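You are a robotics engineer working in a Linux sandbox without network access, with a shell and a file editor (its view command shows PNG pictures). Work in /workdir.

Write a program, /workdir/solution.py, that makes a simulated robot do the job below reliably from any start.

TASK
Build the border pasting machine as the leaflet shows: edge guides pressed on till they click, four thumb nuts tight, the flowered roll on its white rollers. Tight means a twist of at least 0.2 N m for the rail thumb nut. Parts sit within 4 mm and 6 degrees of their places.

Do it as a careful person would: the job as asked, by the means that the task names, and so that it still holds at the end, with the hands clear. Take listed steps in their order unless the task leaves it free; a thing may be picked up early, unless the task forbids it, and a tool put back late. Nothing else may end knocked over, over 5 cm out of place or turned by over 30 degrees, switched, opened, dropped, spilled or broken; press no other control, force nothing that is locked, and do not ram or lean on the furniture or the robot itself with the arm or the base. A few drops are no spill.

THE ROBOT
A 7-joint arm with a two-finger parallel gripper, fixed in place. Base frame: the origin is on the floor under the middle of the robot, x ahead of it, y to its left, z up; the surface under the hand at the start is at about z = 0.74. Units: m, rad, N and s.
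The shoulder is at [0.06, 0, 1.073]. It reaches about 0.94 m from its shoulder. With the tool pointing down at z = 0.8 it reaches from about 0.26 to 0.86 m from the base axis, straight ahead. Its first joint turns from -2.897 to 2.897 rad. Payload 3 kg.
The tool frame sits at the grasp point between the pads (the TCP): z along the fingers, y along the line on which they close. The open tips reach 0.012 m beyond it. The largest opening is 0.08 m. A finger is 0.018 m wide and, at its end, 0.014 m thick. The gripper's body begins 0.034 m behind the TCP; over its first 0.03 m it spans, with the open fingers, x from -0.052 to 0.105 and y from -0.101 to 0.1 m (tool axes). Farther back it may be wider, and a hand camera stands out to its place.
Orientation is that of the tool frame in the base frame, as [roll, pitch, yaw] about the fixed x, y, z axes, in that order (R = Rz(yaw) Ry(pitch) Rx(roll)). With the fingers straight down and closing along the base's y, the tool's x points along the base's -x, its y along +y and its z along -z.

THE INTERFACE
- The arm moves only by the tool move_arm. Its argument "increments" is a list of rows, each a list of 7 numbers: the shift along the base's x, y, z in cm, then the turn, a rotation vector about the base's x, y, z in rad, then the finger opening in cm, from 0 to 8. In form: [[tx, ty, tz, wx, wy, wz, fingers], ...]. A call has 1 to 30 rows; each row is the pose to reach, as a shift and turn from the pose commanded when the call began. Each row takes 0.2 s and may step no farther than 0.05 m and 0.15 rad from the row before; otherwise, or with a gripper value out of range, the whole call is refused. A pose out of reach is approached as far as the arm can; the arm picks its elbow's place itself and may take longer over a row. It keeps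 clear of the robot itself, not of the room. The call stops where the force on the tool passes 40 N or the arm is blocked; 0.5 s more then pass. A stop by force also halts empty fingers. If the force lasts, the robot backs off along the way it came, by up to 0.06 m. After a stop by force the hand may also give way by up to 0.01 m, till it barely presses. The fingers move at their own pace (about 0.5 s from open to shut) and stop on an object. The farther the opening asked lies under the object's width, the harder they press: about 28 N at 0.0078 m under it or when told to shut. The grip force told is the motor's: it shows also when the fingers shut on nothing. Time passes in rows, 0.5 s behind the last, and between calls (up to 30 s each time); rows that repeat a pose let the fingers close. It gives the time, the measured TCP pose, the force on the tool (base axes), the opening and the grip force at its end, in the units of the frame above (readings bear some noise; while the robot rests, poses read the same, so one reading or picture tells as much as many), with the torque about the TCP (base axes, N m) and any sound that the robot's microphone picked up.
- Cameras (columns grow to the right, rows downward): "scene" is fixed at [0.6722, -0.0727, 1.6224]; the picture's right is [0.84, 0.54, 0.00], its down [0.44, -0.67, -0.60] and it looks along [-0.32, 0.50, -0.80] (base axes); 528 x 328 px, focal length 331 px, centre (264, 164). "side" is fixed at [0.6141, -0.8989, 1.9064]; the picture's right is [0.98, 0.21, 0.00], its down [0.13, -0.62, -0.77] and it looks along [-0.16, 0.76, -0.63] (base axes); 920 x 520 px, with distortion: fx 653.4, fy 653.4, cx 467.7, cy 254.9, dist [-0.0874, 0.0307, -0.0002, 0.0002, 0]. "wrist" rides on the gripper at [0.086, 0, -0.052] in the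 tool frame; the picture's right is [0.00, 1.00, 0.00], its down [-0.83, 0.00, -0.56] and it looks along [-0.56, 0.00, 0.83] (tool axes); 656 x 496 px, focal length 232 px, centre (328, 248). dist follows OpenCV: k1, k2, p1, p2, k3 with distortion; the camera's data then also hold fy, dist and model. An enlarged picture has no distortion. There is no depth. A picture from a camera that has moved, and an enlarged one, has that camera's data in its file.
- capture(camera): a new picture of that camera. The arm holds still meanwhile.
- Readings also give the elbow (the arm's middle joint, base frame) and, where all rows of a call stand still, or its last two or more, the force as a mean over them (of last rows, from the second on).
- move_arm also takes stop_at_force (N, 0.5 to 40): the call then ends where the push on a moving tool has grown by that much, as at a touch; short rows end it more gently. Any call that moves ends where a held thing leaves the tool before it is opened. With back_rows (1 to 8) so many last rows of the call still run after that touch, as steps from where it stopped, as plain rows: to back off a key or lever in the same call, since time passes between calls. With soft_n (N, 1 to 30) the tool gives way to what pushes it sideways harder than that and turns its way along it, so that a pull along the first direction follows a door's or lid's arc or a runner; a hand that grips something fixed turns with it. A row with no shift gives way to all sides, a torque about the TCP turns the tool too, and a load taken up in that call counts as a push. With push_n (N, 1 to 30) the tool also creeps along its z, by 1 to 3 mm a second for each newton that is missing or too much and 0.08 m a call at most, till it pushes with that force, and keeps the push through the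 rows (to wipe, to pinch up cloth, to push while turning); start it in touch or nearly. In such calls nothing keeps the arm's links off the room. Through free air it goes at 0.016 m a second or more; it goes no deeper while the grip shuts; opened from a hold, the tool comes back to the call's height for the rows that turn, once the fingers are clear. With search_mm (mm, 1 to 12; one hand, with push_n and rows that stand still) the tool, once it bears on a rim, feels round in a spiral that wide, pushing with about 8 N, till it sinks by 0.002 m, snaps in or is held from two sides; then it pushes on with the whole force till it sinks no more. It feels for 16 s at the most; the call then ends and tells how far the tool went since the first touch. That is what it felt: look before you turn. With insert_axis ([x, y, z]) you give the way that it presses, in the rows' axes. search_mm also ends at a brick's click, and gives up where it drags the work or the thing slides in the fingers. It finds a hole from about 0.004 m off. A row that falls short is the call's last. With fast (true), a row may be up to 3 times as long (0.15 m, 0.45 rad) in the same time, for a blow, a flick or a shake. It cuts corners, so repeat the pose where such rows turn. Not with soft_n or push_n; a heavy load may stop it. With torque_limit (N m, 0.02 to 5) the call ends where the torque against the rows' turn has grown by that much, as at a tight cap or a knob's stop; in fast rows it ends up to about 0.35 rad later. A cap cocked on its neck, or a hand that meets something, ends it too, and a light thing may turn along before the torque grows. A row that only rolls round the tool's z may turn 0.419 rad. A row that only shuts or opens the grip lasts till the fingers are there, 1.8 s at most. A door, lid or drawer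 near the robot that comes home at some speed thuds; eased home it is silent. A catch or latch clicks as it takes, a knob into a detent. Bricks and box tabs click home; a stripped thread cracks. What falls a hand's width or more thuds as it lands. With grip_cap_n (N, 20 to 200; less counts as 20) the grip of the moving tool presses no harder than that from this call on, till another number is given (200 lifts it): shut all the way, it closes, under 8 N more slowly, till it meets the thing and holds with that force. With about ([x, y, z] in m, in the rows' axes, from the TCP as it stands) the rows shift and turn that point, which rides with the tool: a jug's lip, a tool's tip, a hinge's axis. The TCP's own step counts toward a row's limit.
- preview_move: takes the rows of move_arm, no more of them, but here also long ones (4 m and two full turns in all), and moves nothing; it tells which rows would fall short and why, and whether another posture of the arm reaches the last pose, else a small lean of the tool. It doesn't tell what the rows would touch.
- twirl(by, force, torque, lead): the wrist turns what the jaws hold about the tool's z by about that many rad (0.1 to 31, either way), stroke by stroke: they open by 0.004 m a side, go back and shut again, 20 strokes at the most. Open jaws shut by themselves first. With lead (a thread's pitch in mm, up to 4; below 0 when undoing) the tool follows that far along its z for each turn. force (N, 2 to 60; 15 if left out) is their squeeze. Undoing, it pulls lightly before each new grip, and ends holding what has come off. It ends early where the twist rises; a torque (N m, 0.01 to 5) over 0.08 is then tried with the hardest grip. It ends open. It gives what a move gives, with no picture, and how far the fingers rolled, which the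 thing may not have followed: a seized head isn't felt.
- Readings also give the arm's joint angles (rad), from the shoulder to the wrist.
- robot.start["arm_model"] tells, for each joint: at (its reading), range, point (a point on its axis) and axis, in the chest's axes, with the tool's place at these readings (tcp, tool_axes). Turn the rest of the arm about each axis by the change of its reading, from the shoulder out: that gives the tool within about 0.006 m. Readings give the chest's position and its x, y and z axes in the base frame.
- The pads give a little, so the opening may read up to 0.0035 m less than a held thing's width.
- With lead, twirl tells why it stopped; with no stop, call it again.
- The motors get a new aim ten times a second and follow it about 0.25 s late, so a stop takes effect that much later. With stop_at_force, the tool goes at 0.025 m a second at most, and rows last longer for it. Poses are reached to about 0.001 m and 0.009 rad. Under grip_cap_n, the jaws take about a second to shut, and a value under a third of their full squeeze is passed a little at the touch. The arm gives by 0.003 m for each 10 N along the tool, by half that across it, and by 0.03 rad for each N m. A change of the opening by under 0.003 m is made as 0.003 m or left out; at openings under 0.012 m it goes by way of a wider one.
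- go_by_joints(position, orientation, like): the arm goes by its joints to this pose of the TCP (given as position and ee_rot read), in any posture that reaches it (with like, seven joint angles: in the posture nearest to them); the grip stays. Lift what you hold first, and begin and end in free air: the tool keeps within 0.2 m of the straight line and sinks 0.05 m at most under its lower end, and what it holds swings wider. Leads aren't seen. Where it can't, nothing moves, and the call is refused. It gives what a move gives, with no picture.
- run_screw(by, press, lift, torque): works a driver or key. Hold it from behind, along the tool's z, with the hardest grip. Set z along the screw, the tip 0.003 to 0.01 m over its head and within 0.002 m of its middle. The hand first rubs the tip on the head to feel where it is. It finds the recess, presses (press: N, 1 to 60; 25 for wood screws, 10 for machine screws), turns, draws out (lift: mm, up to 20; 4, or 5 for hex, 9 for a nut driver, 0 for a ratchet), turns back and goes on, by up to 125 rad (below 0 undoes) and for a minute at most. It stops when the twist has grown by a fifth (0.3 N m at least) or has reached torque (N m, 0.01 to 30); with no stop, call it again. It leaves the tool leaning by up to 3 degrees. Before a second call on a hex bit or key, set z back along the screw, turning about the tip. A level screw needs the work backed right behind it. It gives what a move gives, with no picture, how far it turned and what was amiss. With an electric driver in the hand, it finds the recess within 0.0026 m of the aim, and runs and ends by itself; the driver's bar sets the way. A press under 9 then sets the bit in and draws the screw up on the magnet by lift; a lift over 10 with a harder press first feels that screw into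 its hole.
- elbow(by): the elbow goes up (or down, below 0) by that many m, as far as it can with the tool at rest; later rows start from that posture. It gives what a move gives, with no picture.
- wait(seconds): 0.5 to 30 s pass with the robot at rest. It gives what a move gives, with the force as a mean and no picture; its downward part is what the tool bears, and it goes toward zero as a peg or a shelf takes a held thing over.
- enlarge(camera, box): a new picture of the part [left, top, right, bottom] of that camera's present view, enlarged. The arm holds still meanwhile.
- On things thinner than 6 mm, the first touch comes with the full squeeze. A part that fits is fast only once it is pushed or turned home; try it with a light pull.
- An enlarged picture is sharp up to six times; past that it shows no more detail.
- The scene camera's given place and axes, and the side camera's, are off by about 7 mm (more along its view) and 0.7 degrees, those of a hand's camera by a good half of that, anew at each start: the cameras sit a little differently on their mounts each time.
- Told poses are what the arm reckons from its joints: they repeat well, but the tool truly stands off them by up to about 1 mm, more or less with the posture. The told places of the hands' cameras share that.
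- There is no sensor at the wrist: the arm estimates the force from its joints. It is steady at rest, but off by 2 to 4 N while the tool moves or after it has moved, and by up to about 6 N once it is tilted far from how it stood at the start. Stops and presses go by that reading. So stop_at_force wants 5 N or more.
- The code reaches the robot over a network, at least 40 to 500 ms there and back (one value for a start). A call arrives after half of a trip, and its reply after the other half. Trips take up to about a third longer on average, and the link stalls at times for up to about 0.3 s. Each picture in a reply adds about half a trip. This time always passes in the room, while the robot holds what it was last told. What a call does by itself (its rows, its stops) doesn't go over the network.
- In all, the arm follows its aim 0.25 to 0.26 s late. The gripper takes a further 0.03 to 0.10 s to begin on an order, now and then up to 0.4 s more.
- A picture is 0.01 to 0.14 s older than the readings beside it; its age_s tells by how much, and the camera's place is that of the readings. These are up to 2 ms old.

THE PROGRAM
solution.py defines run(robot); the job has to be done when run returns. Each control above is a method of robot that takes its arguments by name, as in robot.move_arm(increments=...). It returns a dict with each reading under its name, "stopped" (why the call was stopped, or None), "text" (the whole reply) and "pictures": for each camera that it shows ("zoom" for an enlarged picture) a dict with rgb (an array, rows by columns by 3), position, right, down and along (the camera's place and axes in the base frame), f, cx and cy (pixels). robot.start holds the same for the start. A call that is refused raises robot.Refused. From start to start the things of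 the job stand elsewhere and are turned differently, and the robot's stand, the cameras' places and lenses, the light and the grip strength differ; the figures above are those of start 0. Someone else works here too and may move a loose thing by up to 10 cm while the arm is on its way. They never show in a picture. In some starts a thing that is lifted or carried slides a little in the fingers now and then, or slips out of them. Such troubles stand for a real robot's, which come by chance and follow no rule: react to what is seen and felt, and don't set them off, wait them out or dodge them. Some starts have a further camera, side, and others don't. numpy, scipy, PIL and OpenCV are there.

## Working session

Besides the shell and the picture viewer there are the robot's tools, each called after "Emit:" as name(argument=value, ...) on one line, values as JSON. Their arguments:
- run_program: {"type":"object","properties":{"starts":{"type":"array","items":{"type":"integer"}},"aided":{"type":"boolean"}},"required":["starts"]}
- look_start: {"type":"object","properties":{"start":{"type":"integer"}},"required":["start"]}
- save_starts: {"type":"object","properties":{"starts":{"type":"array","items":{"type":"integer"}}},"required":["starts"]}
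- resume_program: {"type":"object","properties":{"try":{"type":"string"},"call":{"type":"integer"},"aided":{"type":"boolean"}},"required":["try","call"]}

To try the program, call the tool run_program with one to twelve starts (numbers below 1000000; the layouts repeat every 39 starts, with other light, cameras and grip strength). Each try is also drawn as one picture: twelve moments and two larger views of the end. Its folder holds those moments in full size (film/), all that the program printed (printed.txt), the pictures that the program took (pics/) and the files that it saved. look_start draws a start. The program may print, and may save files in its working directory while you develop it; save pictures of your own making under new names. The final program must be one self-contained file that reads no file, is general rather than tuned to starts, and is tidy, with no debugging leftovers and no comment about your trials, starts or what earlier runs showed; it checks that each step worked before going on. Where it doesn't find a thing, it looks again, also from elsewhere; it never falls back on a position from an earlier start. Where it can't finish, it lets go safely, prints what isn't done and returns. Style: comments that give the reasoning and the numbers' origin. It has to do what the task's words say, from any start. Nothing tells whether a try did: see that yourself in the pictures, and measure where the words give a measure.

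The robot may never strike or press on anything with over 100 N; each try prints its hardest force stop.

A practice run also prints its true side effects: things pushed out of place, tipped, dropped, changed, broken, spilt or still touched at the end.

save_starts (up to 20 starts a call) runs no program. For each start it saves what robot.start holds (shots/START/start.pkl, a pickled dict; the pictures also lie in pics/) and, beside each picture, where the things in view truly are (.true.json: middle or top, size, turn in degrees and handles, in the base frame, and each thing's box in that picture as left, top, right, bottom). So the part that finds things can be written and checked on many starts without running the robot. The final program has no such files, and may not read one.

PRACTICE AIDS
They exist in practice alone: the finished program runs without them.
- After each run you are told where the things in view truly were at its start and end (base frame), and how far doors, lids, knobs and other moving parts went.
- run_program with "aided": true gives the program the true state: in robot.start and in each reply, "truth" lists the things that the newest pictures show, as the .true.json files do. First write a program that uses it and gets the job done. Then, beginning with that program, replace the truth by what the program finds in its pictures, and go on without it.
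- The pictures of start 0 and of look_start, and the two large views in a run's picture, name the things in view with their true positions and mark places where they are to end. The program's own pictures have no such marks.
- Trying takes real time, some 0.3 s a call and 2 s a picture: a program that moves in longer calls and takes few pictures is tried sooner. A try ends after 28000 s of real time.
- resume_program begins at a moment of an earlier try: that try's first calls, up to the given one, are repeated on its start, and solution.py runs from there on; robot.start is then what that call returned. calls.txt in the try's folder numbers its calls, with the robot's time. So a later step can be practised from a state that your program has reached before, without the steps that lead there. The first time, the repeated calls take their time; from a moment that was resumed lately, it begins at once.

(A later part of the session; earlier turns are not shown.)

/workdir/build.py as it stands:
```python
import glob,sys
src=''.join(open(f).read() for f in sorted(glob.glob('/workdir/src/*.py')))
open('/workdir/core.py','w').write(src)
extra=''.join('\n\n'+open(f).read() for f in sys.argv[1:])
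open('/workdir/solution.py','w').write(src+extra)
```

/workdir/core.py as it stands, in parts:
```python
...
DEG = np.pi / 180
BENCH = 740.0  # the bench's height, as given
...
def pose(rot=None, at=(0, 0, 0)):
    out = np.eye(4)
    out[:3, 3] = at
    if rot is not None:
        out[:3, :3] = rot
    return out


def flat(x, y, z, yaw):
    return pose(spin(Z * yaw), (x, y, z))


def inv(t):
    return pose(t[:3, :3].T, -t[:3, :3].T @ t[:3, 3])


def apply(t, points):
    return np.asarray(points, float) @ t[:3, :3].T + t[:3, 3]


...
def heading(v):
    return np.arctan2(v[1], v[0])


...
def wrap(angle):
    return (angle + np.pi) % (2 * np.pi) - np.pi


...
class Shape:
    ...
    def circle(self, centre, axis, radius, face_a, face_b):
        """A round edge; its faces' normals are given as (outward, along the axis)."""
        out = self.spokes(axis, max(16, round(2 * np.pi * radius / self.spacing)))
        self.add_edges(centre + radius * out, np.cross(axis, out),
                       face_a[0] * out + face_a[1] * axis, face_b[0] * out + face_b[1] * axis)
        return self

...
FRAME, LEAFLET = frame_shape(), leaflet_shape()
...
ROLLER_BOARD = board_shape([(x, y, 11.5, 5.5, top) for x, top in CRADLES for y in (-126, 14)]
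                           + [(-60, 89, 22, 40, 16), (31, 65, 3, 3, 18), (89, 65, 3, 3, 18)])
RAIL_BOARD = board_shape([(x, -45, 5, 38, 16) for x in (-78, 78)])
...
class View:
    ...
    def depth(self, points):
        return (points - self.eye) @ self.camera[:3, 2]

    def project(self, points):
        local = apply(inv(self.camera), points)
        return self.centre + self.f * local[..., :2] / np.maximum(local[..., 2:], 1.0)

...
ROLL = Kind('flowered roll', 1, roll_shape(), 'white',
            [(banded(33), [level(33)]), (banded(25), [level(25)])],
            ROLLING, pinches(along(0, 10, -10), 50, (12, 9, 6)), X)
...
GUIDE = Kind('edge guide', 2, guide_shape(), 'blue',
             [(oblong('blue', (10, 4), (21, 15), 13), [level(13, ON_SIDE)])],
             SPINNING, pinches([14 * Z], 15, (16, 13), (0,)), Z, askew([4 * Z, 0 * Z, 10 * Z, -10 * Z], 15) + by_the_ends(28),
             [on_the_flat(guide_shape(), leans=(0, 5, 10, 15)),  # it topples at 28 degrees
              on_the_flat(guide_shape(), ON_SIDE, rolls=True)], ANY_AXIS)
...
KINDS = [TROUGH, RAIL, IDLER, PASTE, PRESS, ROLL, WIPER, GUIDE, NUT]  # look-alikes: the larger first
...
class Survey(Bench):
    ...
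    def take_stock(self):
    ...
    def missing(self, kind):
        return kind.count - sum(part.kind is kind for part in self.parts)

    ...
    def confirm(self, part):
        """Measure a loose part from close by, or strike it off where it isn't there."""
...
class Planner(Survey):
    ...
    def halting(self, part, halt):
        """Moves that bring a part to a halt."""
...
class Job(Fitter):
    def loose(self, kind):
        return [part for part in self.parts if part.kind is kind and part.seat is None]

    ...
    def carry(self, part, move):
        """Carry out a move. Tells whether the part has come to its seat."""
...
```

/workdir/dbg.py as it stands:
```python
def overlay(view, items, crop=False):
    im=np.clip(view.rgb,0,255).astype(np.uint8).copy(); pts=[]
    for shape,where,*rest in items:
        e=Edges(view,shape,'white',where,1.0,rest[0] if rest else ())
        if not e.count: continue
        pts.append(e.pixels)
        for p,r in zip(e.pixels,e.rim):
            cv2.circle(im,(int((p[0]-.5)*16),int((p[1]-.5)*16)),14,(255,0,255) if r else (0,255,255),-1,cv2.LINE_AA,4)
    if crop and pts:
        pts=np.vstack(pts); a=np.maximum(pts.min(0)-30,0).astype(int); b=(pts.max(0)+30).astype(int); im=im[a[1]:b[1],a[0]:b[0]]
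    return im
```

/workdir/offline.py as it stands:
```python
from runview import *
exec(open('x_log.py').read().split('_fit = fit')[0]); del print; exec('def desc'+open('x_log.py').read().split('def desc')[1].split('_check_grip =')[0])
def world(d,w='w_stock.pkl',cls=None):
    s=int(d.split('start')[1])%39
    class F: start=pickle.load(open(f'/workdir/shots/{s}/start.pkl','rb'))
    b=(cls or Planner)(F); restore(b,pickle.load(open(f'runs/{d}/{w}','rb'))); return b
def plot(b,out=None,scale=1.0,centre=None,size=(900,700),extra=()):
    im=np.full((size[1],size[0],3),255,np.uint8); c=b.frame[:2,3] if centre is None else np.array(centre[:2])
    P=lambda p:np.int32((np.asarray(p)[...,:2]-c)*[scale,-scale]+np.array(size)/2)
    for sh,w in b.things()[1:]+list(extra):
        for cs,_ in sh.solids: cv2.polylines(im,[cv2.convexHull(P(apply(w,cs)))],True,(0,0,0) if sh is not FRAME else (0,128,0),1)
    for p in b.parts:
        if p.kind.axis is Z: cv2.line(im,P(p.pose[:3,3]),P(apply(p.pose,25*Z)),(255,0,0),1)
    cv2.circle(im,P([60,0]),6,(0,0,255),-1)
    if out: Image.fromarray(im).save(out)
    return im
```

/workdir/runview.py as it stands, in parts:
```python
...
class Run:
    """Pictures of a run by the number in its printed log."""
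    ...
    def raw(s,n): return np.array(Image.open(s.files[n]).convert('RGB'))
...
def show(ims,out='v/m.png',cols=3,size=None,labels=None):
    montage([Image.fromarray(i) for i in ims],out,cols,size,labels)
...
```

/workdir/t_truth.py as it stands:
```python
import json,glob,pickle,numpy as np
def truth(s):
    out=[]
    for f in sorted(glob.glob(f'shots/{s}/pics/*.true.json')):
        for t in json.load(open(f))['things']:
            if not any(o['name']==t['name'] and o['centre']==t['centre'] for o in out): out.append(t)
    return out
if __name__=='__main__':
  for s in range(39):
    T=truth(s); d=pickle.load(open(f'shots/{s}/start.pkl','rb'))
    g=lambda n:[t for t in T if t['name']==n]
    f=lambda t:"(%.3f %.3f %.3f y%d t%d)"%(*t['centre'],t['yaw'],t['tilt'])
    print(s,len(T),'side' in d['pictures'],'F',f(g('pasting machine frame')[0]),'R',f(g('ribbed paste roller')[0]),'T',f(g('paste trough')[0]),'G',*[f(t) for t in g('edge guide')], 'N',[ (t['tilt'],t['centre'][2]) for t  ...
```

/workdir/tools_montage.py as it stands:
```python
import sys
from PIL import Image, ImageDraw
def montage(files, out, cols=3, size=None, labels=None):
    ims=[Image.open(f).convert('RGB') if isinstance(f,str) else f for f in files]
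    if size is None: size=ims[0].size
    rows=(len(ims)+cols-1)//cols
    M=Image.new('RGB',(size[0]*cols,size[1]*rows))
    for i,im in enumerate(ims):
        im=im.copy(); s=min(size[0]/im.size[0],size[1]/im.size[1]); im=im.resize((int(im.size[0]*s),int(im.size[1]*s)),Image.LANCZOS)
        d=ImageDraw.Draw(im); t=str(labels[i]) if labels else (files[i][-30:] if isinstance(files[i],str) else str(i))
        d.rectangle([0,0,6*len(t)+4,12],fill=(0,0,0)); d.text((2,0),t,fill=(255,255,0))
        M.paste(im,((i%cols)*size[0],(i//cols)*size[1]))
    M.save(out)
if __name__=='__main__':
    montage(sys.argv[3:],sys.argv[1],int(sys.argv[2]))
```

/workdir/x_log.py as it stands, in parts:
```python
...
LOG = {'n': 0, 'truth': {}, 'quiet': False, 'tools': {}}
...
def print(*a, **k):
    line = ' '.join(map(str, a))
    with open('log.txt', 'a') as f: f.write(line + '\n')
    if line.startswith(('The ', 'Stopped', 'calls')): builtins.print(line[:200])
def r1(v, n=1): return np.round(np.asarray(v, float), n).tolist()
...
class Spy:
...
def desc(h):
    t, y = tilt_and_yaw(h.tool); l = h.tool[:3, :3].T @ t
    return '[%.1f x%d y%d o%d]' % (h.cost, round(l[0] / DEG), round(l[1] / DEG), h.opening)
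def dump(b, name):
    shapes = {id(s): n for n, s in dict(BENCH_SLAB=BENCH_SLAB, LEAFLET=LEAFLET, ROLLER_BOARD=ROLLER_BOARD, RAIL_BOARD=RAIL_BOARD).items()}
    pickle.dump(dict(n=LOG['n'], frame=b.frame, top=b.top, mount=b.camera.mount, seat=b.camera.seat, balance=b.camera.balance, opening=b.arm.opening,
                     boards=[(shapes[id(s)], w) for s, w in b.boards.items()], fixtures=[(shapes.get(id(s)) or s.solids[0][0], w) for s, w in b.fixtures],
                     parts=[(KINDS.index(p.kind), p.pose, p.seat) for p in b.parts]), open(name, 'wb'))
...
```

```bash
cd /workdir; cat > t_cmp.py <<'E'
from offline import *
from t_truth import truth
for s in (1,2,3,4,5,6,7,9):
    b=world(f'025_start{s}','w_stock.pkl',Job); T=truth(s)
    out=[]
    for t in T:
        if t['name']=='edge guide':
            p=min(b.loose(GUIDE),key=lambda p:np.linalg.norm(p.pose[:3,3]-np.array(t['centre'])*1000))
            out.append((t['yaw'],round(np.degrees(wrap(heading(p.pose[:3,2])-t['yaw']*DEG)))))
    g=lambda n:[t for t in T if n in t['name']]
    P=lambda t:flat(*np.array(t['centre'][:2])*1000,BENCH,t['yaw']*DEG)
    rel=lambda a,t:np.r_[(inv(P(t))@a)[:2,3].round(),round(np.degrees(heading((inv(P(t))@a)[:3,0])))].tolist()
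    print(s,out,'frame',rel(b.frame,g('frame')[0]),'rb',rel(b.boards[ROLLER_BOARD],g('ribbed')[0]),'lb',rel(b.boards[RAIL_BOARD],min(g('keeper'),key=lambda t:np.linalg.norm(t['centre'][:2]))),'leaf',rel(b.fixtures[1][1],g('frame')[0]),'top',rel(b.top[0],g('frame')[0]),b.top[1].round(), 'cloth',(inv(P(g('frame')[0]))@np.r_[b.fixtures[2][0].solids[0][0].mean(0),1]).round()[:2])
E
python t_cmp.py; python - <<'E'
from offline import *
ims=[plot(world(f'025_start{s}','w_stock.pkl',Job),None,0.5,size=(600,520)) for s in (1,3,7,9)]
Image.fromarray(np.vstack([np.hstack(ims[:2]),np.hstack(ims[2:])])).save('v/m.png')
E
```

```text
1 [(52.0, 1), (129.0, 169)] frame [-0.0, 1.0, 1.0] rb [98.0, 53.0, 1.0] lb [1.0, 68.0, 1.0] leaf [44.0, 284.0, 4.0] top [-132.0, 106.0, 88.0] [327. 598.] cloth [-573.  -20.]
2 [(-71.0, 0), (-40.0, 4)] frame [-0.0, 0.0, 0.0] rb [97.0, 54.0, 0.0] lb [-2.0, 66.0, 0.0] leaf [-40.0, 266.0, -11.0] top [-122.0, 97.0, 87.0] [315. 597.] cloth [-610.   24.]
3 [(77.0, 0), (-95.0, 0)] frame [-1.0, -1.0, 0.0] rb [97.0, 54.0, 0.0] lb [0.0, 65.0, 0.0] leaf [-9.0, 291.0, -7.0] top [-142.0, 123.0, 91.0] [326. 597.] cloth [-578.  -27.]
4 [(-123.0, 0), (-37.0, -172)] frame [0.0, 0.0, 0.0] rb [98.0, 55.0, 0.0] lb [1.0, 66.0, 0.0] leaf [323.0, 9.0, -87.0] top [129.0, 138.0, -1.0] [325. 598.] cloth [ -9. 584.]
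5 [(-51.0, 1), (-119.0, 0)] frame [-0.0, 0.0, 0.0] rb [97.0, 55.0, 0.0] lb [1.0, 65.0, 0.0] leaf [-17.0, 243.0, 16.0] top [-149.0, 45.0, 99.0] [326. 597.] cloth [-569. -168.]
6 [(-95.0, 0), (84.0, 60)] frame [-0.0, 0.0, 0.0] rb [97.0, 55.0, 0.0] lb [-1.0, 65.0, 0.0] leaf [-136.0, -326.0, 172.0] top [47.0, -180.0, -97.0] [324. 534.] cloth [ 490. -154.]
7 [(-127.0, 90), (82.0, 0)] frame [-1.0, 0.0, 0.0] rb [98.0, 58.0, 0.0] lb [1.0, 64.0, -1.0] leaf [-296.0, -72.0, 111.0] top [-78.0, -201.0, -162.0] [327. 602.] cloth [ 193. -575.]
9 [(164.0, 0), (-35.0, -90)] frame [-1.0, -0.0, 0.0] rb [98.0, 54.0, 0.0] lb [-0.0, 66.0, 0.0] leaf [-264.0, -147.0, 118.0] top [-64.0, -167.0, -160.0] [322. 601.] cloth [ 125. -558.]
```

View /workdir/v/m.png

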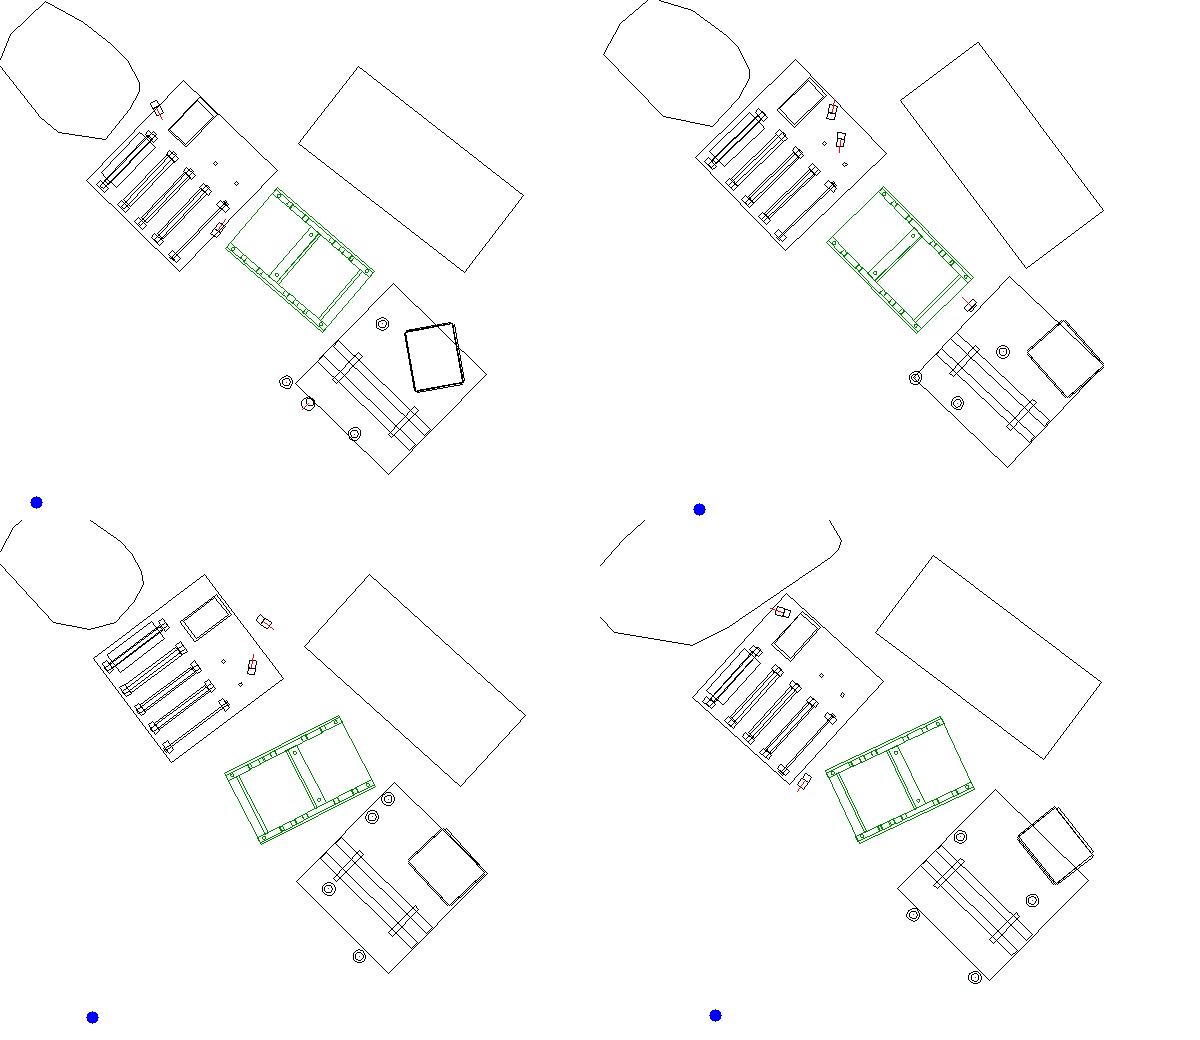

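```bash
cd /workdir; cat runview.py; for s in 2 3 9; do grep -n "fit recognise" runs/025_start$s/log.txt | head -20 | awk '{print $4,$5,$7}' | tr '\n' ';'; echo; done; grep -n "edge guide\|#" runs/025_start9/log.txt | sed -n 1,60p | tail -32 | cut -c1-170 | head -12
```

```text
from core import *
import core,dev,time,glob,pickle
from PIL import Image
from tools_montage import montage
from t_truth import truth
exec(open('dbg.py').read())
class Run:
    """Pictures of a run by the number in its printed log."""
    def __init__(s,d,state='w_stock.pkl'):
        d=d if '/' in d else 'runs/'+d
        s.d=d; s.st=pickle.load(open(state if '/' in state else d+'/'+state,'rb')); s.tools=pickle.load(open(d+'/tools.pkl','rb'))
        files=sorted(glob.glob(d+'/pics/*_zoom.png'),key=lambda f:int(f.split('/')[-1].split('_')[0]))
        s.files=dict(zip(s.tools,files[len(files)-len(s.tools):]))
    def __call__(s,n):
        st=s.st; v=View(dev.load(s.files[n]),st['balance']); p,r,w=s.tools[n]
        v.tool=pose(Rotation.from_euler('xyz',r).as_matrix(),np.array(p)*1000); v.told=v.tool@st['seat']; v.camera=v.told@st['mount']
        v.screens=[(fingers_shape(w*1000),v.tool),(PALM,v.tool)]; return v
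    def raw(s,n): return np.array(Image.open(s.files[n]).convert('RGB'))
    def parts(s,kind): return [w for k,w,_ in s.st['parts'] if KINDS[k] is kind]
def show(ims,out='v/m.png',cols=3,size=None,labels=None):
    montage([Image.fromarray(i) for i in ims],out,cols,size,labels)
if __name__=='__main__':
    import sys
    R=Run(sys.argv[1]); ns=[int(a) for a in sys.argv[2:]]; show([R.raw(n) for n in ns],cols=min(4,len(ns)),size=(492,372),labels=ns)
brass pic52 q=0.79;brass pic58 q=0.76;white pic64 q=0.92;white pic70 q=0.87;white pic76 q=0.92;brass pic82 q=0.75;brass pic88 q=0.78;blue pic94 q=0.91;yellow pic100 q=0.89;blue pic106 q=0.92;white pic112 q=0.94;white pic119 q=0.93;white pic126 q=0.94;black pic132 q=0.85;red pic138 q=0.92;blue pic347 q=0.90;
white pic51 q=0.70;white pic57 q=0.95;brass pic63 q=0.77;white pic69 q=0.70;brass pic75 q=0.78;brass pic82 q=0.81;brass pic88 q=0.86;blue pic94 q=0.90;yellow pic100 q=0.87;blue pic106 q=0.91;white pic112 q=0.91;white pic119 q=0.92;white pic126 q=0.90;black pic132 q=0.83;red pic138 q=0.89;blue pic334 q=0.20;blue pic346 q=0.88;blue pic371 q=0.82;
brass pic52 q=0.81;brass pic58 q=0.75;white pic64 q=0.76;white pic70 q=0.74;white pic76 q=0.96;brass pic82 q=0.82;brass pic88 q=0.75;blue pic94 q=0.92;yellow pic100 q=0.90;white pic106 q=0.89;white pic112 q=0.92;white pic118 q=0.92;blue pic124 q=0.89;black pic130 q=0.78;red pic136 q=0.91;blue pic335 q=0.91;blue pic351 q=0.91;blue pic367 q=0.90;blue pic383 q=0.90;blue pic399 q=0.91;
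95:edge guide: the edge guide could not be reached by the fingers
97:edge guide g0.0 [2.0 x0 y0 o40] [0.5 x0 y0 o36] halt1 daring 0.0 call 351 6s at [237.0, 468.0, 748.0]
100:   #360 move_arm rows=15 {'stop_at_force': 7.0} t=706 z=759.8 F=[-0.5, -0.4, 1.9] w=40.0 q3=-0.03 stopped in row 14: the force on the tool changed by as much as was a
101:edge guide: the edge guide could not be reached by the fingers
103:edge guide g0.0 [1.8 x0 y0 o40] [0.5 x0 y0 o36] halt1 daring 0.0 call 367 4s at [237.0, 468.0, 748.0]
106:   #376 move_arm rows=14 {'stop_at_force': 7.0} t=745 z=760.1 F=[-1.0, -2.1, 3.2] w=40.0 q3=-0.04 stopped in row 13: the force on the tool changed by as much as was a
107:edge guide: the edge guide could not be reached by the fingers
109:edge guide g0.0 [2.0 x0 y0 o40] [0.5 x0 y0 o36] halt1 daring 0.0 call 383 6s at [237.0, 468.0, 748.0]
112:   #392 move_arm rows=14 {'stop_at_force': 7.0} t=785 z=759.8 F=[-1.3, -1.1, 0.9] w=40.0 q3=-0.01 stopped in row 14: the force on the tool changed by as much as was a
113:edge guide: the edge guide could not be reached by the fingers
115:edge guide g0.0 [1.9 x0 y0 o40] [0.5 x0 y0 o36] halt1 daring 0.0 call 399 6s at [238.0, 468.0, 748.0]
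118:   #408 move_arm rows=14 {'stop_at_force': 7.0} t=825 z=760.2 F=[0.1, -1.2, 0.9] w=40.0 q3=-0.02 stopped in row 13: the force on the tool changed by as much as was as
```

```bash
cd /workdir; python - <<'E'
from offline import *
ims=[];lab=[]
for d,ns in [('025_start2',[94,106]),('025_start3',[106,112]),('025_start9',[124,335,357])]:
    R=Run(d); b=world(d,'w_stock.pkl',Job)
    for n in ns:
        if n not in R.files: n=min(R.files,key=lambda k:abs(k-n))
        v=R(n); im=R.raw(n).copy()
        for sh,w in list(b.boards.items())+[(FRAME,b.frame)]:
            for cs,_ in sh.solids:
                P=apply(w,cs)
                if sh is FRAME: continue
                top=P[P[:,2]>P[:,2].max()-0.5][[0,1,3,2]]
                seg=np.vstack([np.linspace(top[i],top[(i+1)%4],60) for i in range(4)]); seg=seg[v.depth(seg)>20]
                for p in v.project(seg):
                    if abs(p).max()<3000: cv2.circle(im,(int(p[0]),int(p[1])),1,(255,0,255),-1)
        ims.append(im); lab.append(f'{d[-6:]} {n}')
show(ims,cols=4,size=(420,318),labels=lab)
E
```

```text
Traceback (most recent call last):
  File "<stdin>", line 12, in <module>
IndexError: index 3 is out of bounds for axis 0 with size 2
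```

View /workdir/v/m.png

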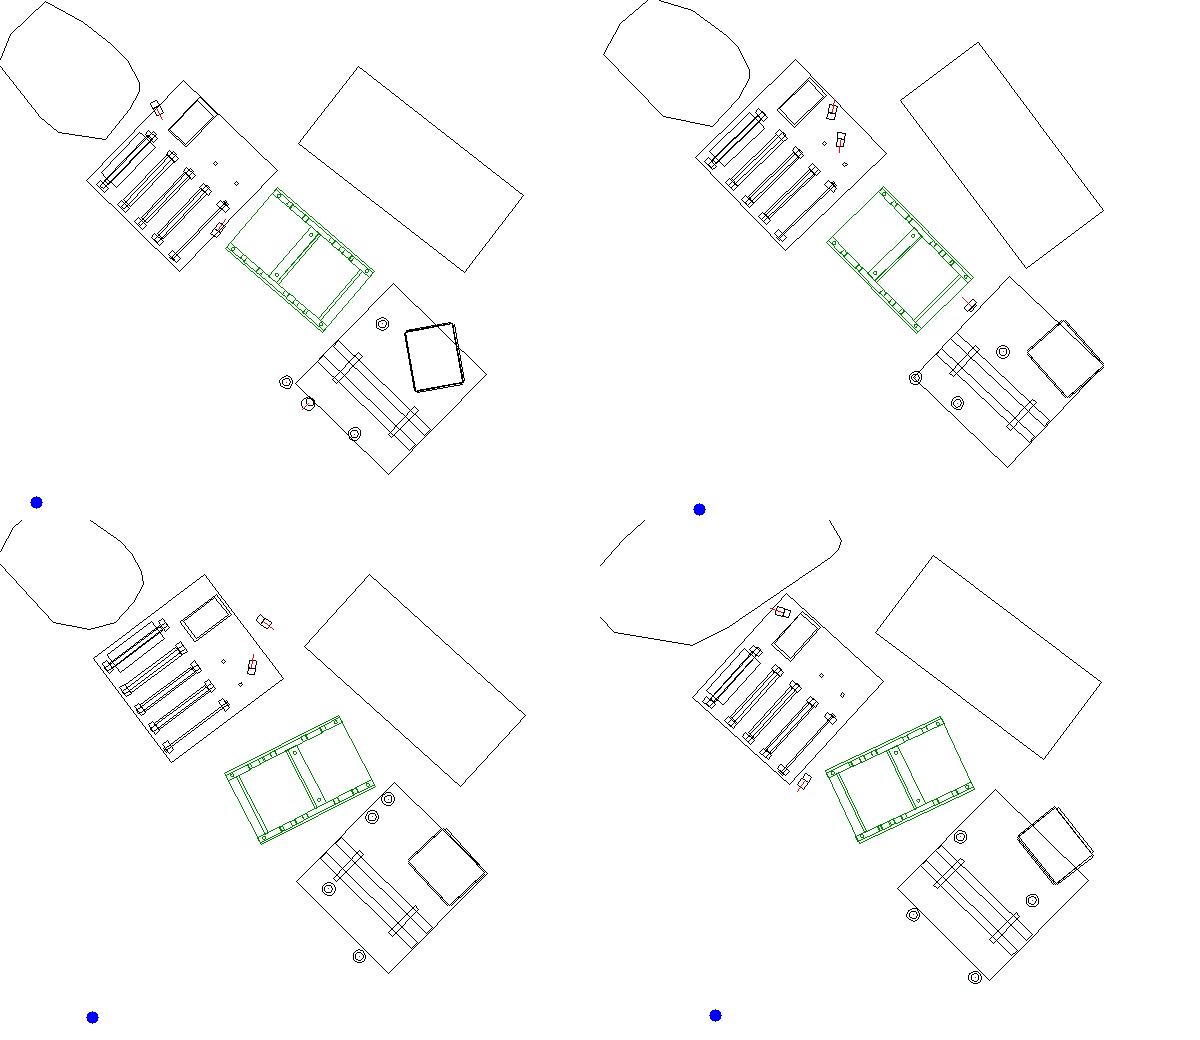

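```bash
cd /workdir; cat >> offline.py <<'E'
def boards_over(R,b,n):
    if n not in R.files: n=min(R.files,key=lambda k:abs(k-n))
    v=R(n); im=R.raw(n).copy()
    for sh,w in b.boards.items():
        for cs,_ in sh.solids:
            top=apply(w,cs[cs[:,2]>1][[0,1,3,2]])
            seg=np.vstack([np.linspace(top[i],top[(i+1)%4],60) for i in range(4)]); seg=seg[v.depth(seg)>20]
            for p in v.project(seg):
                if abs(p).max()<3000: cv2.circle(im,(int(p[0]),int(p[1])),1,(255,0,255),-1)
    return im
E
python - <<'E'
from offline import *
ims=[];lab=[]
for d,ns in [('025_start2',[94,106]),('025_start3',[106,112]),('025_start9',[124,335,357,112])]:
    R=Run(d); b=world(d,'w_stock.pkl',Job); print([w[:3,3].round(1) for w in b.boards.values()])
    for n in ns: ims.append(boards_over(R,b,n)); lab.append(f'{d[-6:]} {n}')
show(ims,cols=4,size=(420,318),labels=lab)
E
```

```text
[array([190. , 723. , 739.3]), array([620.3, 319.3, 739.2])]
[array([242.2, 708.3, 738.9]), array([677.8, 275.7, 739.2])]
[array([204.6, 652.7, 739.2]), array([613.8, 262. , 739.5])]
```

View /workdir/v/m.png

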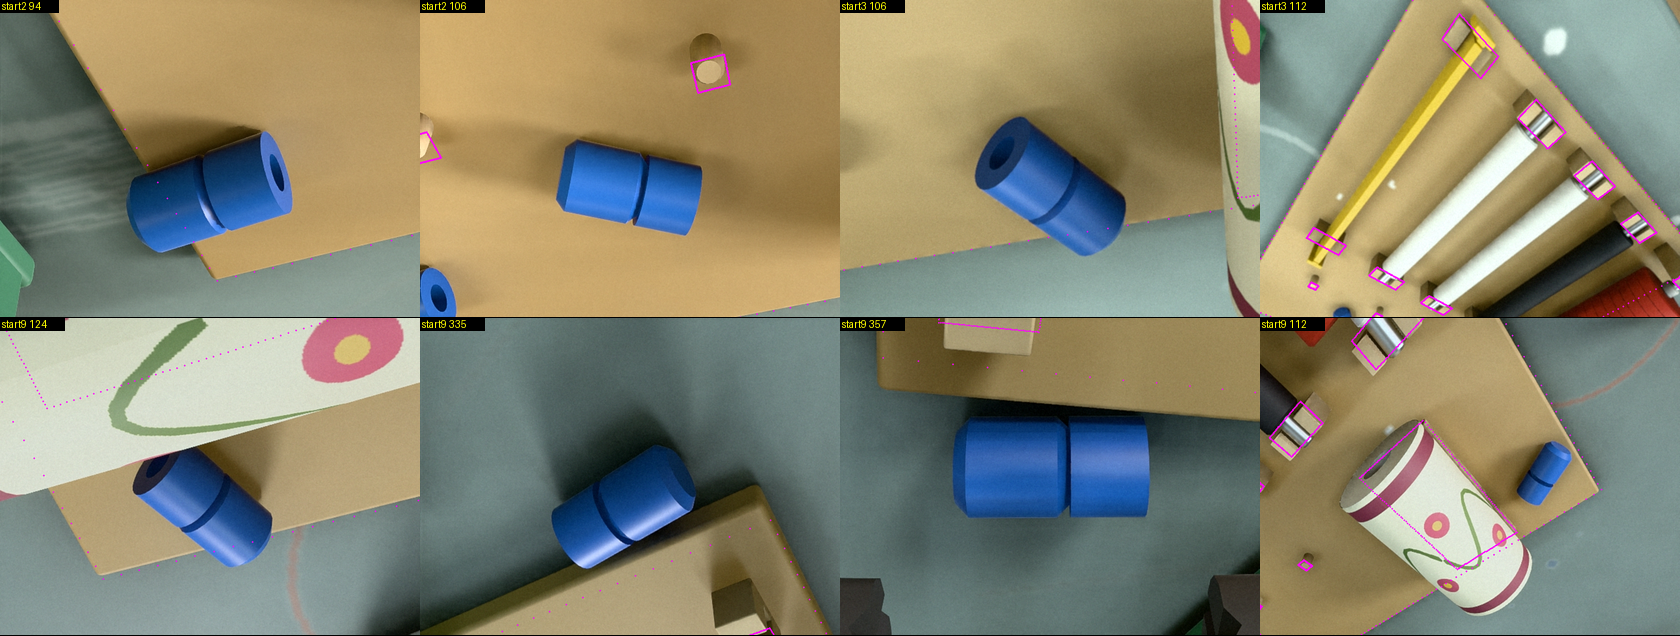

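```bash
cd /workdir; ls runs/025_start4/film | tail -3; python - <<'E'
from offline import *
R=Run('025_start9'); b=world('025_start9','w_stock.pkl',Job)
ims=[boards_over(R,b,n) for n in (91,94,100)]
R=Run('025_start4'); b=world('025_start4','w_stock.pkl',Job)
ns=sorted(R.files)[-9:]; print(ns)
ims+=[boards_over(R,b,n) for n in ns[1:4]]
show(ims,cols=3,size=(460,348))
E
```

```text
09_1342s.png
10_1672s.png
11_2108s.png
[781, 784, 787, 793, 796, 799, 801, 808, 811]
```

View /workdir/v/m.png

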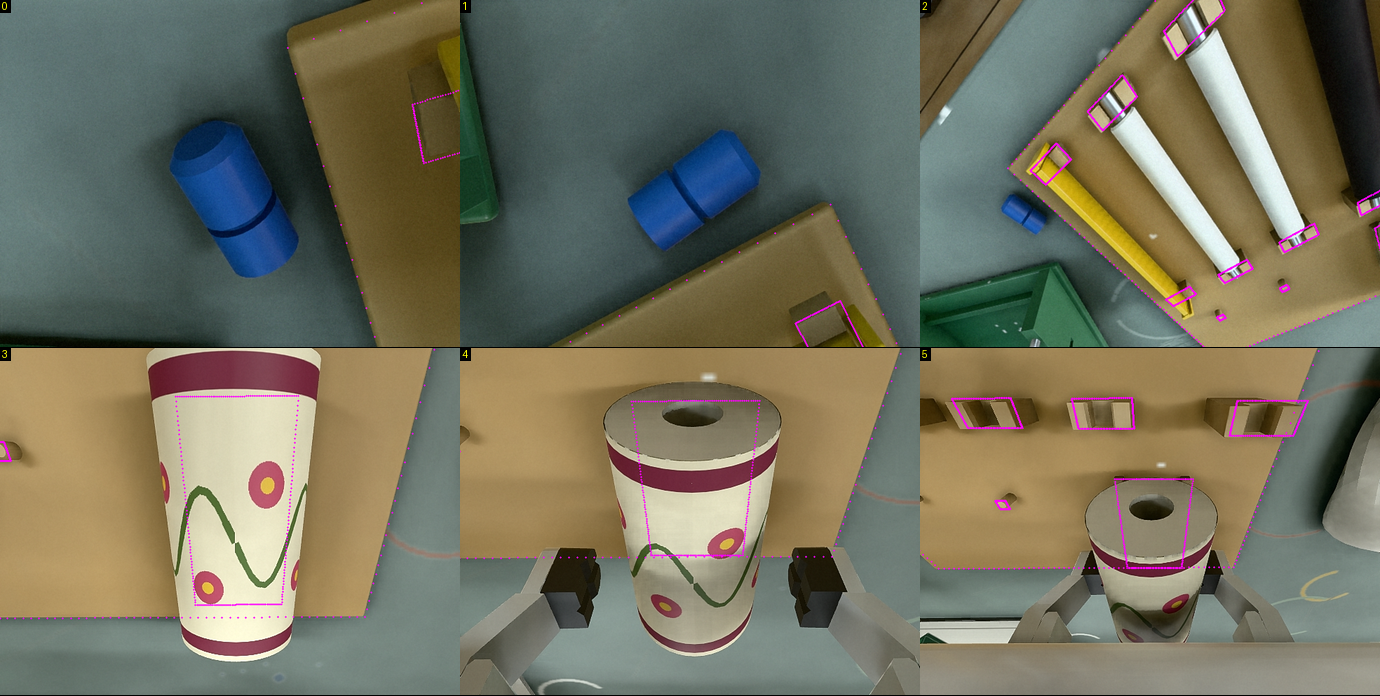

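```bash
cd /workdir; cat > x_survey.py <<'E'
def run(robot):
    spy = Spy(robot); spy.Refused = robot.Refused; t = time.time()
    b = Job(spy)
    try:
        b.take_stock(); dump(b, 'w_stock.pkl')
        print('   stock', {k.name: b.missing(k) for k in KINDS if b.missing(k)}, 'boards', len(b.boards), 'fixtures', len(b.fixtures), 'mount')
        part = b.loose(ROLL)[0]
        move = next(b.halting(part, ROLL.halts[0]), None)
        print('roll', move and (desc(move.pick), desc(move.put), r1(move.place[:3, 3])))
        if move:
            b.carry(part, move)
            for k in range(3):
                b.arm.robot.wait(seconds=15)
                was = part.pose; b.confirm(part); print('drift', r1(part.pose[:3, 3] - move.place[:3, 3]), b.missing(ROLL))
    except Trouble as e: print('Stopped', e)
    print('calls', LOG['n'], 'real %.0f s' % (time.time() - t))
E
python build.py x_log.py x_survey.py
```

```text
(no output)
```

Emit:
run_program(starts=[10,13,14,17,18,19,21,28,32,34,35,38])

```text
start 10: the program ran to its end; ended at 334 s after 130 calls; force stops 0; side effects: none; picture: runs/026_start10/film.png
truly, at the start (base frame, m): pasting machine frame middle [0.492, 0.444, 0.789], turned 75.0 degrees; ribbed paste roller middle [0.147, 0.678, 0.776], turned -43.0 degrees; press roller middle [0.19, 0.638, 0.764], turned -43.0 degrees; idler roller middle [0.225, 0.605, 0.762], turned -43.0 degrees; idler roller middle [0.258, 0.574, 0.762], turned -43.0 degrees; wiper bar middle [0.294, 0.542, 0.764], turned -43.0 degrees; flowered border roll middle [0.274, 0.758, 0.773], turned -43.0 degrees; paste trough middle [0.831, 0.311, 0.76], turned 113.0 degrees; keeper rail middle [0.662, 0.207, 0.76], turned -46.0 degrees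; keeper rail middle [0.692, 0.237, 0.76], turned -46.0 degrees; edge guide middle [0.363, 0.76, 0.747], turned 41.0 degrees; edge guide middle [0.46, 0.694, 0.747], turned -137.0 degrees; rail thumb nut middle [0.672, 0.334, 0.755], turned -122.0 degrees; rail thumb nut middle [0.549, 0.217, 0.755], turned -82.0 degrees; rail thumb nut middle [0.731, 0.262, 0.755], turned -39.0 degrees; rail thumb nut middle [0.629, 0.124, 0.751], turned -91.0 degrees
truly, at the end (base frame, m): pasting machine frame middle [0.492, 0.444, 0.789], turned 75.0 degrees; ribbed paste roller middle [0.147, 0.678, 0.776], turned -43.0 degrees; press roller middle [0.19, 0.638, 0.764], turned -43.0 degrees; idler roller middle [0.225, 0.605, 0.762], turned -43.0 degrees; idler roller middle [0.258, 0.574, 0.762], turned -43.0 degrees; wiper bar middle [0.294, 0.542, 0.764], turned -43.0 degrees; flowered border roll middle [0.274, 0.758, 0.773], turned -43.0 degrees; paste trough middle [0.831, 0.311, 0.76], turned 113.0 degrees; keeper rail middle [0.662, 0.207, 0.76], turned -46.0 degrees; keeper rail middle [0.692, 0.237, 0.76], turned -46.0 degrees; edge guide middle [0.363, 0.76, 0.747], turned 41.0 degrees; edge guide middle [0.46, 0.694, 0.747], turned -137.0 degrees; rail thumb nut middle [0.672, 0.334, 0.755], turned -122.0 degrees; rail thumb nut middle [0.549, 0.217, 0.755], turned -82.0 degrees; rail thumb nut middle [0.731, 0.262, 0.755], turned -39.0 degrees; rail thumb nut middle [0.629, 0.124, 0.751], turned -91.0 degrees
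calls 130 real 1033 s

start 13: the simulator could not run this start; take another

start 14: the program ran to its end; ended at 479 s after 185 calls; force stops 0; side effects: none; picture: runs/026_start14/film.png
truly, at the start (base frame, m): pasting machine frame middle [0.519, 0.549, 0.789], turned -46.0 degrees; ribbed paste roller middle [0.183, 0.774, 0.776], turned -44.0 degrees; press roller middle [0.225, 0.734, 0.764], turned -44.0 degrees; idler roller middle [0.26, 0.701, 0.762], turned -44.0 degrees; idler roller middle [0.293, 0.669, 0.762], turned -44.0 degrees; wiper bar middle [0.328, 0.636, 0.764], turned -44.0 degrees; flowered border roll middle [0.311, 0.853, 0.773], turned -44.0 degrees; paste trough middle [0.824, 0.387, 0.76], turned -175.0 degrees; keeper rail middle [0.654, 0.278, 0.76], turned -45.0 degrees; keeper rail middle [0.685, 0.309, 0.76], turned -45.0 degrees; edge guide middle [0.41, 0.675, 0.754], turned -44.0 degrees; edge guide middle [0.324, 0.779, 0.755], turned -138.0 degrees; rail thumb nut middle [0.63, 0.425, 0.755], turned -111.0 degrees; rail thumb nut middle [0.692, 0.37, 0.755], turned -132.0 degrees; rail thumb nut middle [0.64, 0.222, 0.755], turned -45.0 degrees; rail thumb nut middle [0.547, 0.321, 0.755], turned 86.0 degrees
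truly, at the end (base frame, m): pasting machine frame middle [0.519, 0.549, 0.789], turned -46.0 degrees; ribbed paste roller middle [0.183, 0.774, 0.776], turned -44.0 degrees; press roller middle [0.225, 0.734, 0.764], turned -44.0 degrees; idler roller middle [0.26, 0.701, 0.762], turned -44.0 degrees; idler roller middle [0.293, 0.669, 0.762], turned -44.0 degrees; wiper bar middle [0.328, 0.636, 0.764], turned -44.0 degrees; flowered border roll middle [0.362, 0.487, 0.765], turned -90.0 degrees; paste trough middle [0.824, 0.387, 0.76], turned -175.0 degrees; keeper rail middle [0.654, 0.278, 0.76], turned -45.0 degrees; keeper rail middle [0.685, 0.309, 0.76], turned -45.0 degrees; edge guide middle [0.41, 0.675, 0.754], turned -44.0 degrees; edge guide middle [0.323, 0.779, 0.755], turned -138.0 degrees; rail thumb nut middle [0.63, 0.425, 0.755], turned -111.0 degrees; rail thumb nut middle [0.692, 0.37, 0.755], turned -132.0 degrees; rail thumb nut middle [0.64, 0.222, 0.755], turned -45.0 degrees; rail thumb nut middle [0.547, 0.321, 0.755], turned 86.0 degrees
calls 185 real 1168 s

start 17: the program ran to its end; ended at 525 s after 180 calls; force stops 0; side effects: none; picture: runs/026_start17/film.png
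truly, at the start (base frame, m): pasting machine frame middle [0.455, 0.546, 0.789], turned -133.0 degrees; ribbed paste roller middle [0.107, 0.721, 0.776], turned -45.0 degrees; press roller middle [0.148, 0.68, 0.764], turned -45.0 degrees; idler roller middle [0.181, 0.646, 0.762], turned -45.0 degrees; idler roller middle [0.214, 0.613, 0.762], turned -45.0 degrees; wiper bar middle [0.248, 0.579, 0.764], turned -45.0 degrees; flowered border roll middle [0.236, 0.796, 0.773], turned -45.0 degrees; paste trough middle [0.768, 0.276, 0.76], turned -88.0 degrees; keeper rail middle [0.614, 0.217, 0.76], turned -45.0 degrees; keeper rail middle [0.645, 0.247, 0.76], turned -45.0 degrees; edge guide middle [0.308, 0.591, 0.753], turned -52.0 degrees; edge guide middle [0.343, 0.717, 0.755], turned -118.0 degrees; rail thumb nut middle [0.608, 0.354, 0.755], turned 53.0 degrees; rail thumb nut middle [0.66, 0.334, 0.755], turned -140.0 degrees; rail thumb nut middle [0.636, 0.404, 0.755], turned -37.0 degrees; rail thumb nut middle [0.524, 0.222, 0.755], turned 16.0 degrees
truly, at the end (base frame, m): pasting machine frame middle [0.455, 0.546, 0.789], turned -133.0 degrees; ribbed paste roller middle [0.107, 0.721, 0.776], turned -45.0 degrees; press roller middle [0.148, 0.68, 0.764], turned -45.0 degrees; idler roller middle [0.181, 0.646, 0.762], turned -45.0 degrees; idler roller middle [0.214, 0.613, 0.762], turned -45.0 degrees; wiper bar middle [0.248, 0.579, 0.764], turned -45.0 degrees; flowered border roll middle [0.487, 0.362, 0.765], turned 1.0 degrees; paste trough middle [0.768, 0.276, 0.76], turned -88.0 degrees; keeper rail middle [0.614, 0.217, 0.76], turned -45.0 degrees; keeper rail middle [0.645, 0.247, 0.76], turned -45.0 degrees; edge guide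 middle [0.308, 0.591, 0.753], turned -53.0 degrees; edge guide middle [0.343, 0.717, 0.755], turned -118.0 degrees; rail thumb nut middle [0.608, 0.354, 0.755], turned 53.0 degrees; rail thumb nut middle [0.66, 0.334, 0.755], turned -140.0 degrees; rail thumb nut middle [0.636, 0.404, 0.755], turned -37.0 degrees; rail thumb nut middle [0.524, 0.222, 0.755], turned 16.0 degrees
calls 180 real 1189 s

start 18: the simulator could not run this start; take another

start 19: the simulator could not run this start; take another

start 21: the program ran to its end; ended at 433 s after 182 calls; force stops 0; side effects: none; picture: runs/026_start21/film.png
truly, at the start (base frame, m): pasting machine frame middle [0.469, 0.429, 0.789], turned -51.0 degrees; ribbed paste roller middle [0.131, 0.65, 0.776], turned -40.0 degrees; press roller middle [0.175, 0.613, 0.764], turned -40.0 degrees; idler roller middle [0.212, 0.581, 0.762], turned -40.0 degrees; idler roller middle [0.247, 0.552, 0.762], turned -40.0 degrees; wiper bar middle [0.288, 0.54, 0.761], turned -28.0 degrees; flowered border roll middle [0.254, 0.736, 0.773], turned -40.0 degrees; paste trough middle [0.767, 0.305, 0.76], turned -124.0 degrees; keeper rail middle [0.641, 0.168, 0.76], turned -46.0 degrees; keeper rail middle [0.672, 0.198, 0.76], turned -46.0 degrees; edge guide middle [0.211, 0.782, 0.755], turned 139.0 degrees; edge guide middle [0.358, 0.772, 0.748], turned -122.0 degrees; rail thumb nut middle [0.542, 0.198, 0.755], turned -46.0 degrees; rail thumb nut middle [0.623, 0.112, 0.755], turned 148.0 degrees; rail thumb nut middle [0.453, 0.204, 0.747], turned 13.0 degrees; rail thumb nut middle [0.567, 0.123, 0.749], turned 134.0 degrees
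truly, at the end (base frame, m): pasting machine frame middle [0.469, 0.429, 0.789], turned -51.0 degrees; ribbed paste roller middle [0.131, 0.65, 0.776], turned -40.0 degrees; press roller middle [0.175, 0.613, 0.764], turned -40.0 degrees; idler roller middle [0.212, 0.581, 0.762], turned -40.0 degrees; idler roller middle [0.247, 0.552, 0.762], turned -40.0 degrees; wiper bar middle [0.288, 0.54, 0.761], turned -28.0 degrees; flowered border roll middle [0.311, 0.399, 0.765], turned -45.0 degrees; paste trough middle [0.767, 0.305, 0.76], turned -124.0 degrees; keeper rail middle [0.641, 0.168, 0.76], turned -46.0 degrees; keeper rail middle [0.672, 0.198, 0.76], turned -46.0 degrees; edge guide middle [0.211, 0.782, 0.755], turned 139.0 degrees; edge guide middle [0.358, 0.772, 0.748], turned -122.0 degrees; rail thumb nut middle [0.542, 0.198, 0.755], turned -46.0 degrees; rail thumb nut middle [0.623, 0.112, 0.755], turned 148.0 degrees; rail thumb nut middle [0.453, 0.204, 0.747], turned 13.0 degrees; rail thumb nut middle [0.567, 0.123, 0.749], turned 134.0 degrees
calls 182 real 1096 s

start 28: the simulator could not run this start; take another

start 32: the simulator could not run this start; take another

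start 34: the program ran to its end; ended at 358 s after 139 calls; force stops 0; side effects: none; picture: runs/026_start34/film.png
truly, at the start (base frame, m): pasting machine frame middle [0.491, 0.497, 0.789], turned -137.0 degrees; ribbed paste roller middle [0.149, 0.745, 0.776], turned -47.0 degrees; press roller middle [0.188, 0.702, 0.764], turned -47.0 degrees; idler roller middle [0.221, 0.667, 0.762], turned -47.0 degrees; idler roller middle [0.252, 0.633, 0.762], turned -47.0 degrees; wiper bar middle [0.285, 0.597, 0.764], turned -47.0 degrees; flowered border roll middle [0.282, 0.815, 0.773], turned -47.0 degrees; paste trough middle [0.755, 0.28, 0.76], turned -138.0 degrees; keeper rail middle [0.611, 0.228, 0.76], turned -46.0 degrees; keeper rail middle [0.642, 0.258, 0.76], turned -46.0 degrees; edge guide middle [0.376, 0.725, 0.755], turned 11.0 degrees; edge guide middle [0.411, 0.733, 0.755], turned 158.0 degrees; rail thumb nut middle [0.645, 0.434, 0.755], turned 91.0 degrees; rail thumb nut middle [0.492, 0.289, 0.755], turned 86.0 degrees; rail thumb nut middle [0.685, 0.469, 0.747], turned 0.0 degrees; rail thumb nut middle [0.675, 0.338, 0.755], turned -36.0 degrees
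truly, at the end (base frame, m): pasting machine frame middle [0.491, 0.497, 0.789], turned -137.0 degrees; ribbed paste roller middle [0.149, 0.745, 0.776], turned -47.0 degrees; press roller middle [0.188, 0.702, 0.764], turned -47.0 degrees; idler roller middle [0.221, 0.667, 0.762], turned -47.0 degrees; idler roller middle [0.252, 0.633, 0.762], turned -47.0 degrees; wiper bar middle [0.285, 0.597, 0.764], turned -47.0 degrees; flowered border roll middle [0.282, 0.815, 0.773], turned -47.0 degrees; paste trough middle [0.755, 0.28, 0.76], turned -138.0 degrees; keeper rail middle [0.611, 0.228, 0.76], turned -46.0 degrees; keeper rail middle [0.642, 0.258, 0.76], turned -46.0 degrees; edge guide middle [0.376, 0.725, 0.755], turned 11.0 degrees; edge guide middle [0.411, 0.733, 0.755], turned 158.0 degrees; rail thumb nut middle [0.645, 0.434, 0.755], turned 91.0 degrees; rail thumb nut middle [0.492, 0.289, 0.755], turned 86.0 degrees; rail thumb nut middle [0.685, 0.469, 0.747], turned 0.0 degrees; rail thumb nut middle [0.675, 0.338, 0.755], turned -36.0 degrees
calls 139 real 1049 s

start 35: the program ran to its end; ended at 309 s after 135 calls; force stops 0; side effects: none; picture: runs/026_start35/film.png
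truly, at the start (base frame, m): pasting machine frame middle [0.374, 0.416, 0.789], turned -142.0 degrees; ribbed paste roller middle [0.054, 0.66, 0.776], turned -43.0 degrees; press roller middle [0.097, 0.62, 0.764], turned -43.0 degrees; idler roller middle [0.132, 0.587, 0.762], turned -43.0 degrees; idler roller middle [0.165, 0.556, 0.762], turned -43.0 degrees; wiper bar middle [0.282, 0.572, 0.761], turned 127.0 degrees; flowered border roll middle [0.181, 0.74, 0.773], turned -43.0 degrees; paste trough middle [0.683, 0.228, 0.76], turned 128.0 degrees; keeper rail middle [0.535, 0.187, 0.76], turned -55.0 degrees; keeper rail middle [0.57, 0.211, 0.76], turned -55.0 degrees; edge guide middle [0.174, 0.808, 0.755], turned 46.0 degrees; edge guide middle [0.287, 0.654, 0.755], turned 34.0 degrees; rail thumb nut middle [0.652, 0.351, 0.755], turned 1.0 degrees; rail thumb nut middle [0.477, 0.183, 0.755], turned -55.0 degrees; rail thumb nut middle [0.574, 0.344, 0.755], turned -159.0 degrees; rail thumb nut middle [0.527, 0.076, 0.755], turned -161.0 degrees
truly, at the end (base frame, m): pasting machine frame middle [0.374, 0.416, 0.789], turned -142.0 degrees; ribbed paste roller middle [0.054, 0.66, 0.776], turned -43.0 degrees; press roller middle [0.097, 0.62, 0.764], turned -43.0 degrees; idler roller middle [0.132, 0.587, 0.762], turned -43.0 degrees; idler roller middle [0.165, 0.556, 0.762], turned -43.0 degrees; wiper bar middle [0.282, 0.572, 0.761], turned 127.0 degrees; flowered border roll middle [0.181, 0.74, 0.773], turned -43.0 degrees; paste trough middle [0.683, 0.228, 0.76], turned 128.0 degrees; keeper rail middle [0.535, 0.187, 0.76], turned -55.0 degrees; keeper rail middle [0.57, 0.211, 0.76], turned -55.0 degrees; edge guide middle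 [0.174, 0.808, 0.755], turned 46.0 degrees; edge guide middle [0.287, 0.654, 0.755], turned 34.0 degrees; rail thumb nut middle [0.652, 0.351, 0.755], turned 1.0 degrees; rail thumb nut middle [0.477, 0.183, 0.755], turned -55.0 degrees; rail thumb nut middle [0.574, 0.344, 0.755], turned -159.0 degrees; rail thumb nut middle [0.527, 0.076, 0.755], turned -161.0 degrees
calls 135 real 1001 s

start 38: the simulator could not run this start; take another
```

```bash
cd /workdir; free -g | head -2; for s in 10 13 14 17 18 19 21 28 32 34 35 38; do echo "-- $s $(ls runs/026_start$s | tr '\n' ' ') $(ls runs/026_start$s/pics 2>/dev/null | wc -l)"; grep -h "stock\|^roll\|drift\|Stopped\|calls" runs/026_start$s/log.txt | cut -c1-140; done
```

```text
               total        used        free      shared  buff/cache   available
Mem:               3           0           3           0           0           3
-- 10 calls.txt film film.png log.txt pics printed.txt solution.py tools.pkl w_stock.pkl  92
   stock {'wiper': 1} boards 2 fixtures 3 mount
roll None
calls 130 real 1033 s
-- 13 pics printed.txt solution.py tools.pkl  40
-- 14 calls.txt film film.png log.txt pics printed.txt solution.py tools.pkl w_stock.pkl  120
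   stock {} boards 2 fixtures 3 mount
roll ('[3.2 x15 y24 o62]', '[0.2 x0 y25 o58]', [361.8, 486.3, 740.0])
drift [-0.8, 0.4, 26.7] 0
drift [-0.8, 0.3, 26.8] 0
drift [-0.8, 0.3, 26.9] 0
calls 185 real 1168 s
-- 17 calls.txt film film.png log.txt pics printed.txt solution.py tools.pkl w_stock.pkl  118
   stock {} boards 2 fixtures 3 mount
roll ('[1.2 x-10 y0 o62]', '[0.0 x0 y0 o58]', [487.9, 360.6, 740.0])
drift [-0.2, 0.2, 26.3] 0
drift [-0.3, 0.2, 26.2] 0
drift [-0.3, 0.3, 26.2] 0
calls 180 real 1189 s
-- 18 log.txt pics printed.txt solution.py tools.pkl  36
-- 19 pics printed.txt solution.py tools.pkl  36
-- 21 calls.txt film film.png log.txt pics printed.txt solution.py tools.pkl w_stock.pkl  120
   stock {} boards 2 fixtures 3 mount
roll ('[0.2 x0 y0 o62]', '[0.1 x0 y0 o58]', [310.3, 397.6, 740.0])
drift [0.6, 0.2, 26.1] 0
drift [0.8, 0.2, 26.0] 0
drift [0.9, 0.2, 26.2] 0
calls 182 real 1096 s
-- 28 log.txt pics printed.txt solution.py tools.pkl  36
-- 32 pics printed.txt solution.py tools.pkl  36
-- 34 calls.txt film film.png log.txt pics printed.txt solution.py tools.pkl w_stock.pkl  96
   stock {} boards 2 fixtures 3 mount
roll None
calls 139 real 1049 s
-- 35 calls.txt film film.png log.txt pics printed.txt solution.py tools.pkl w_stock.pkl  96
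   stock {} boards 2 fixtures 3 mount
roll None
calls 135 real 1001 s
-- 38 log.txt pics printed.txt solution.py tools.pkl  36grep: runs/026_start13/log.txt: No such file or directory
grep: runs/026_start19/log.txt: No such file or directory
grep: runs/026_start32/log.txt: No such file or directory
```

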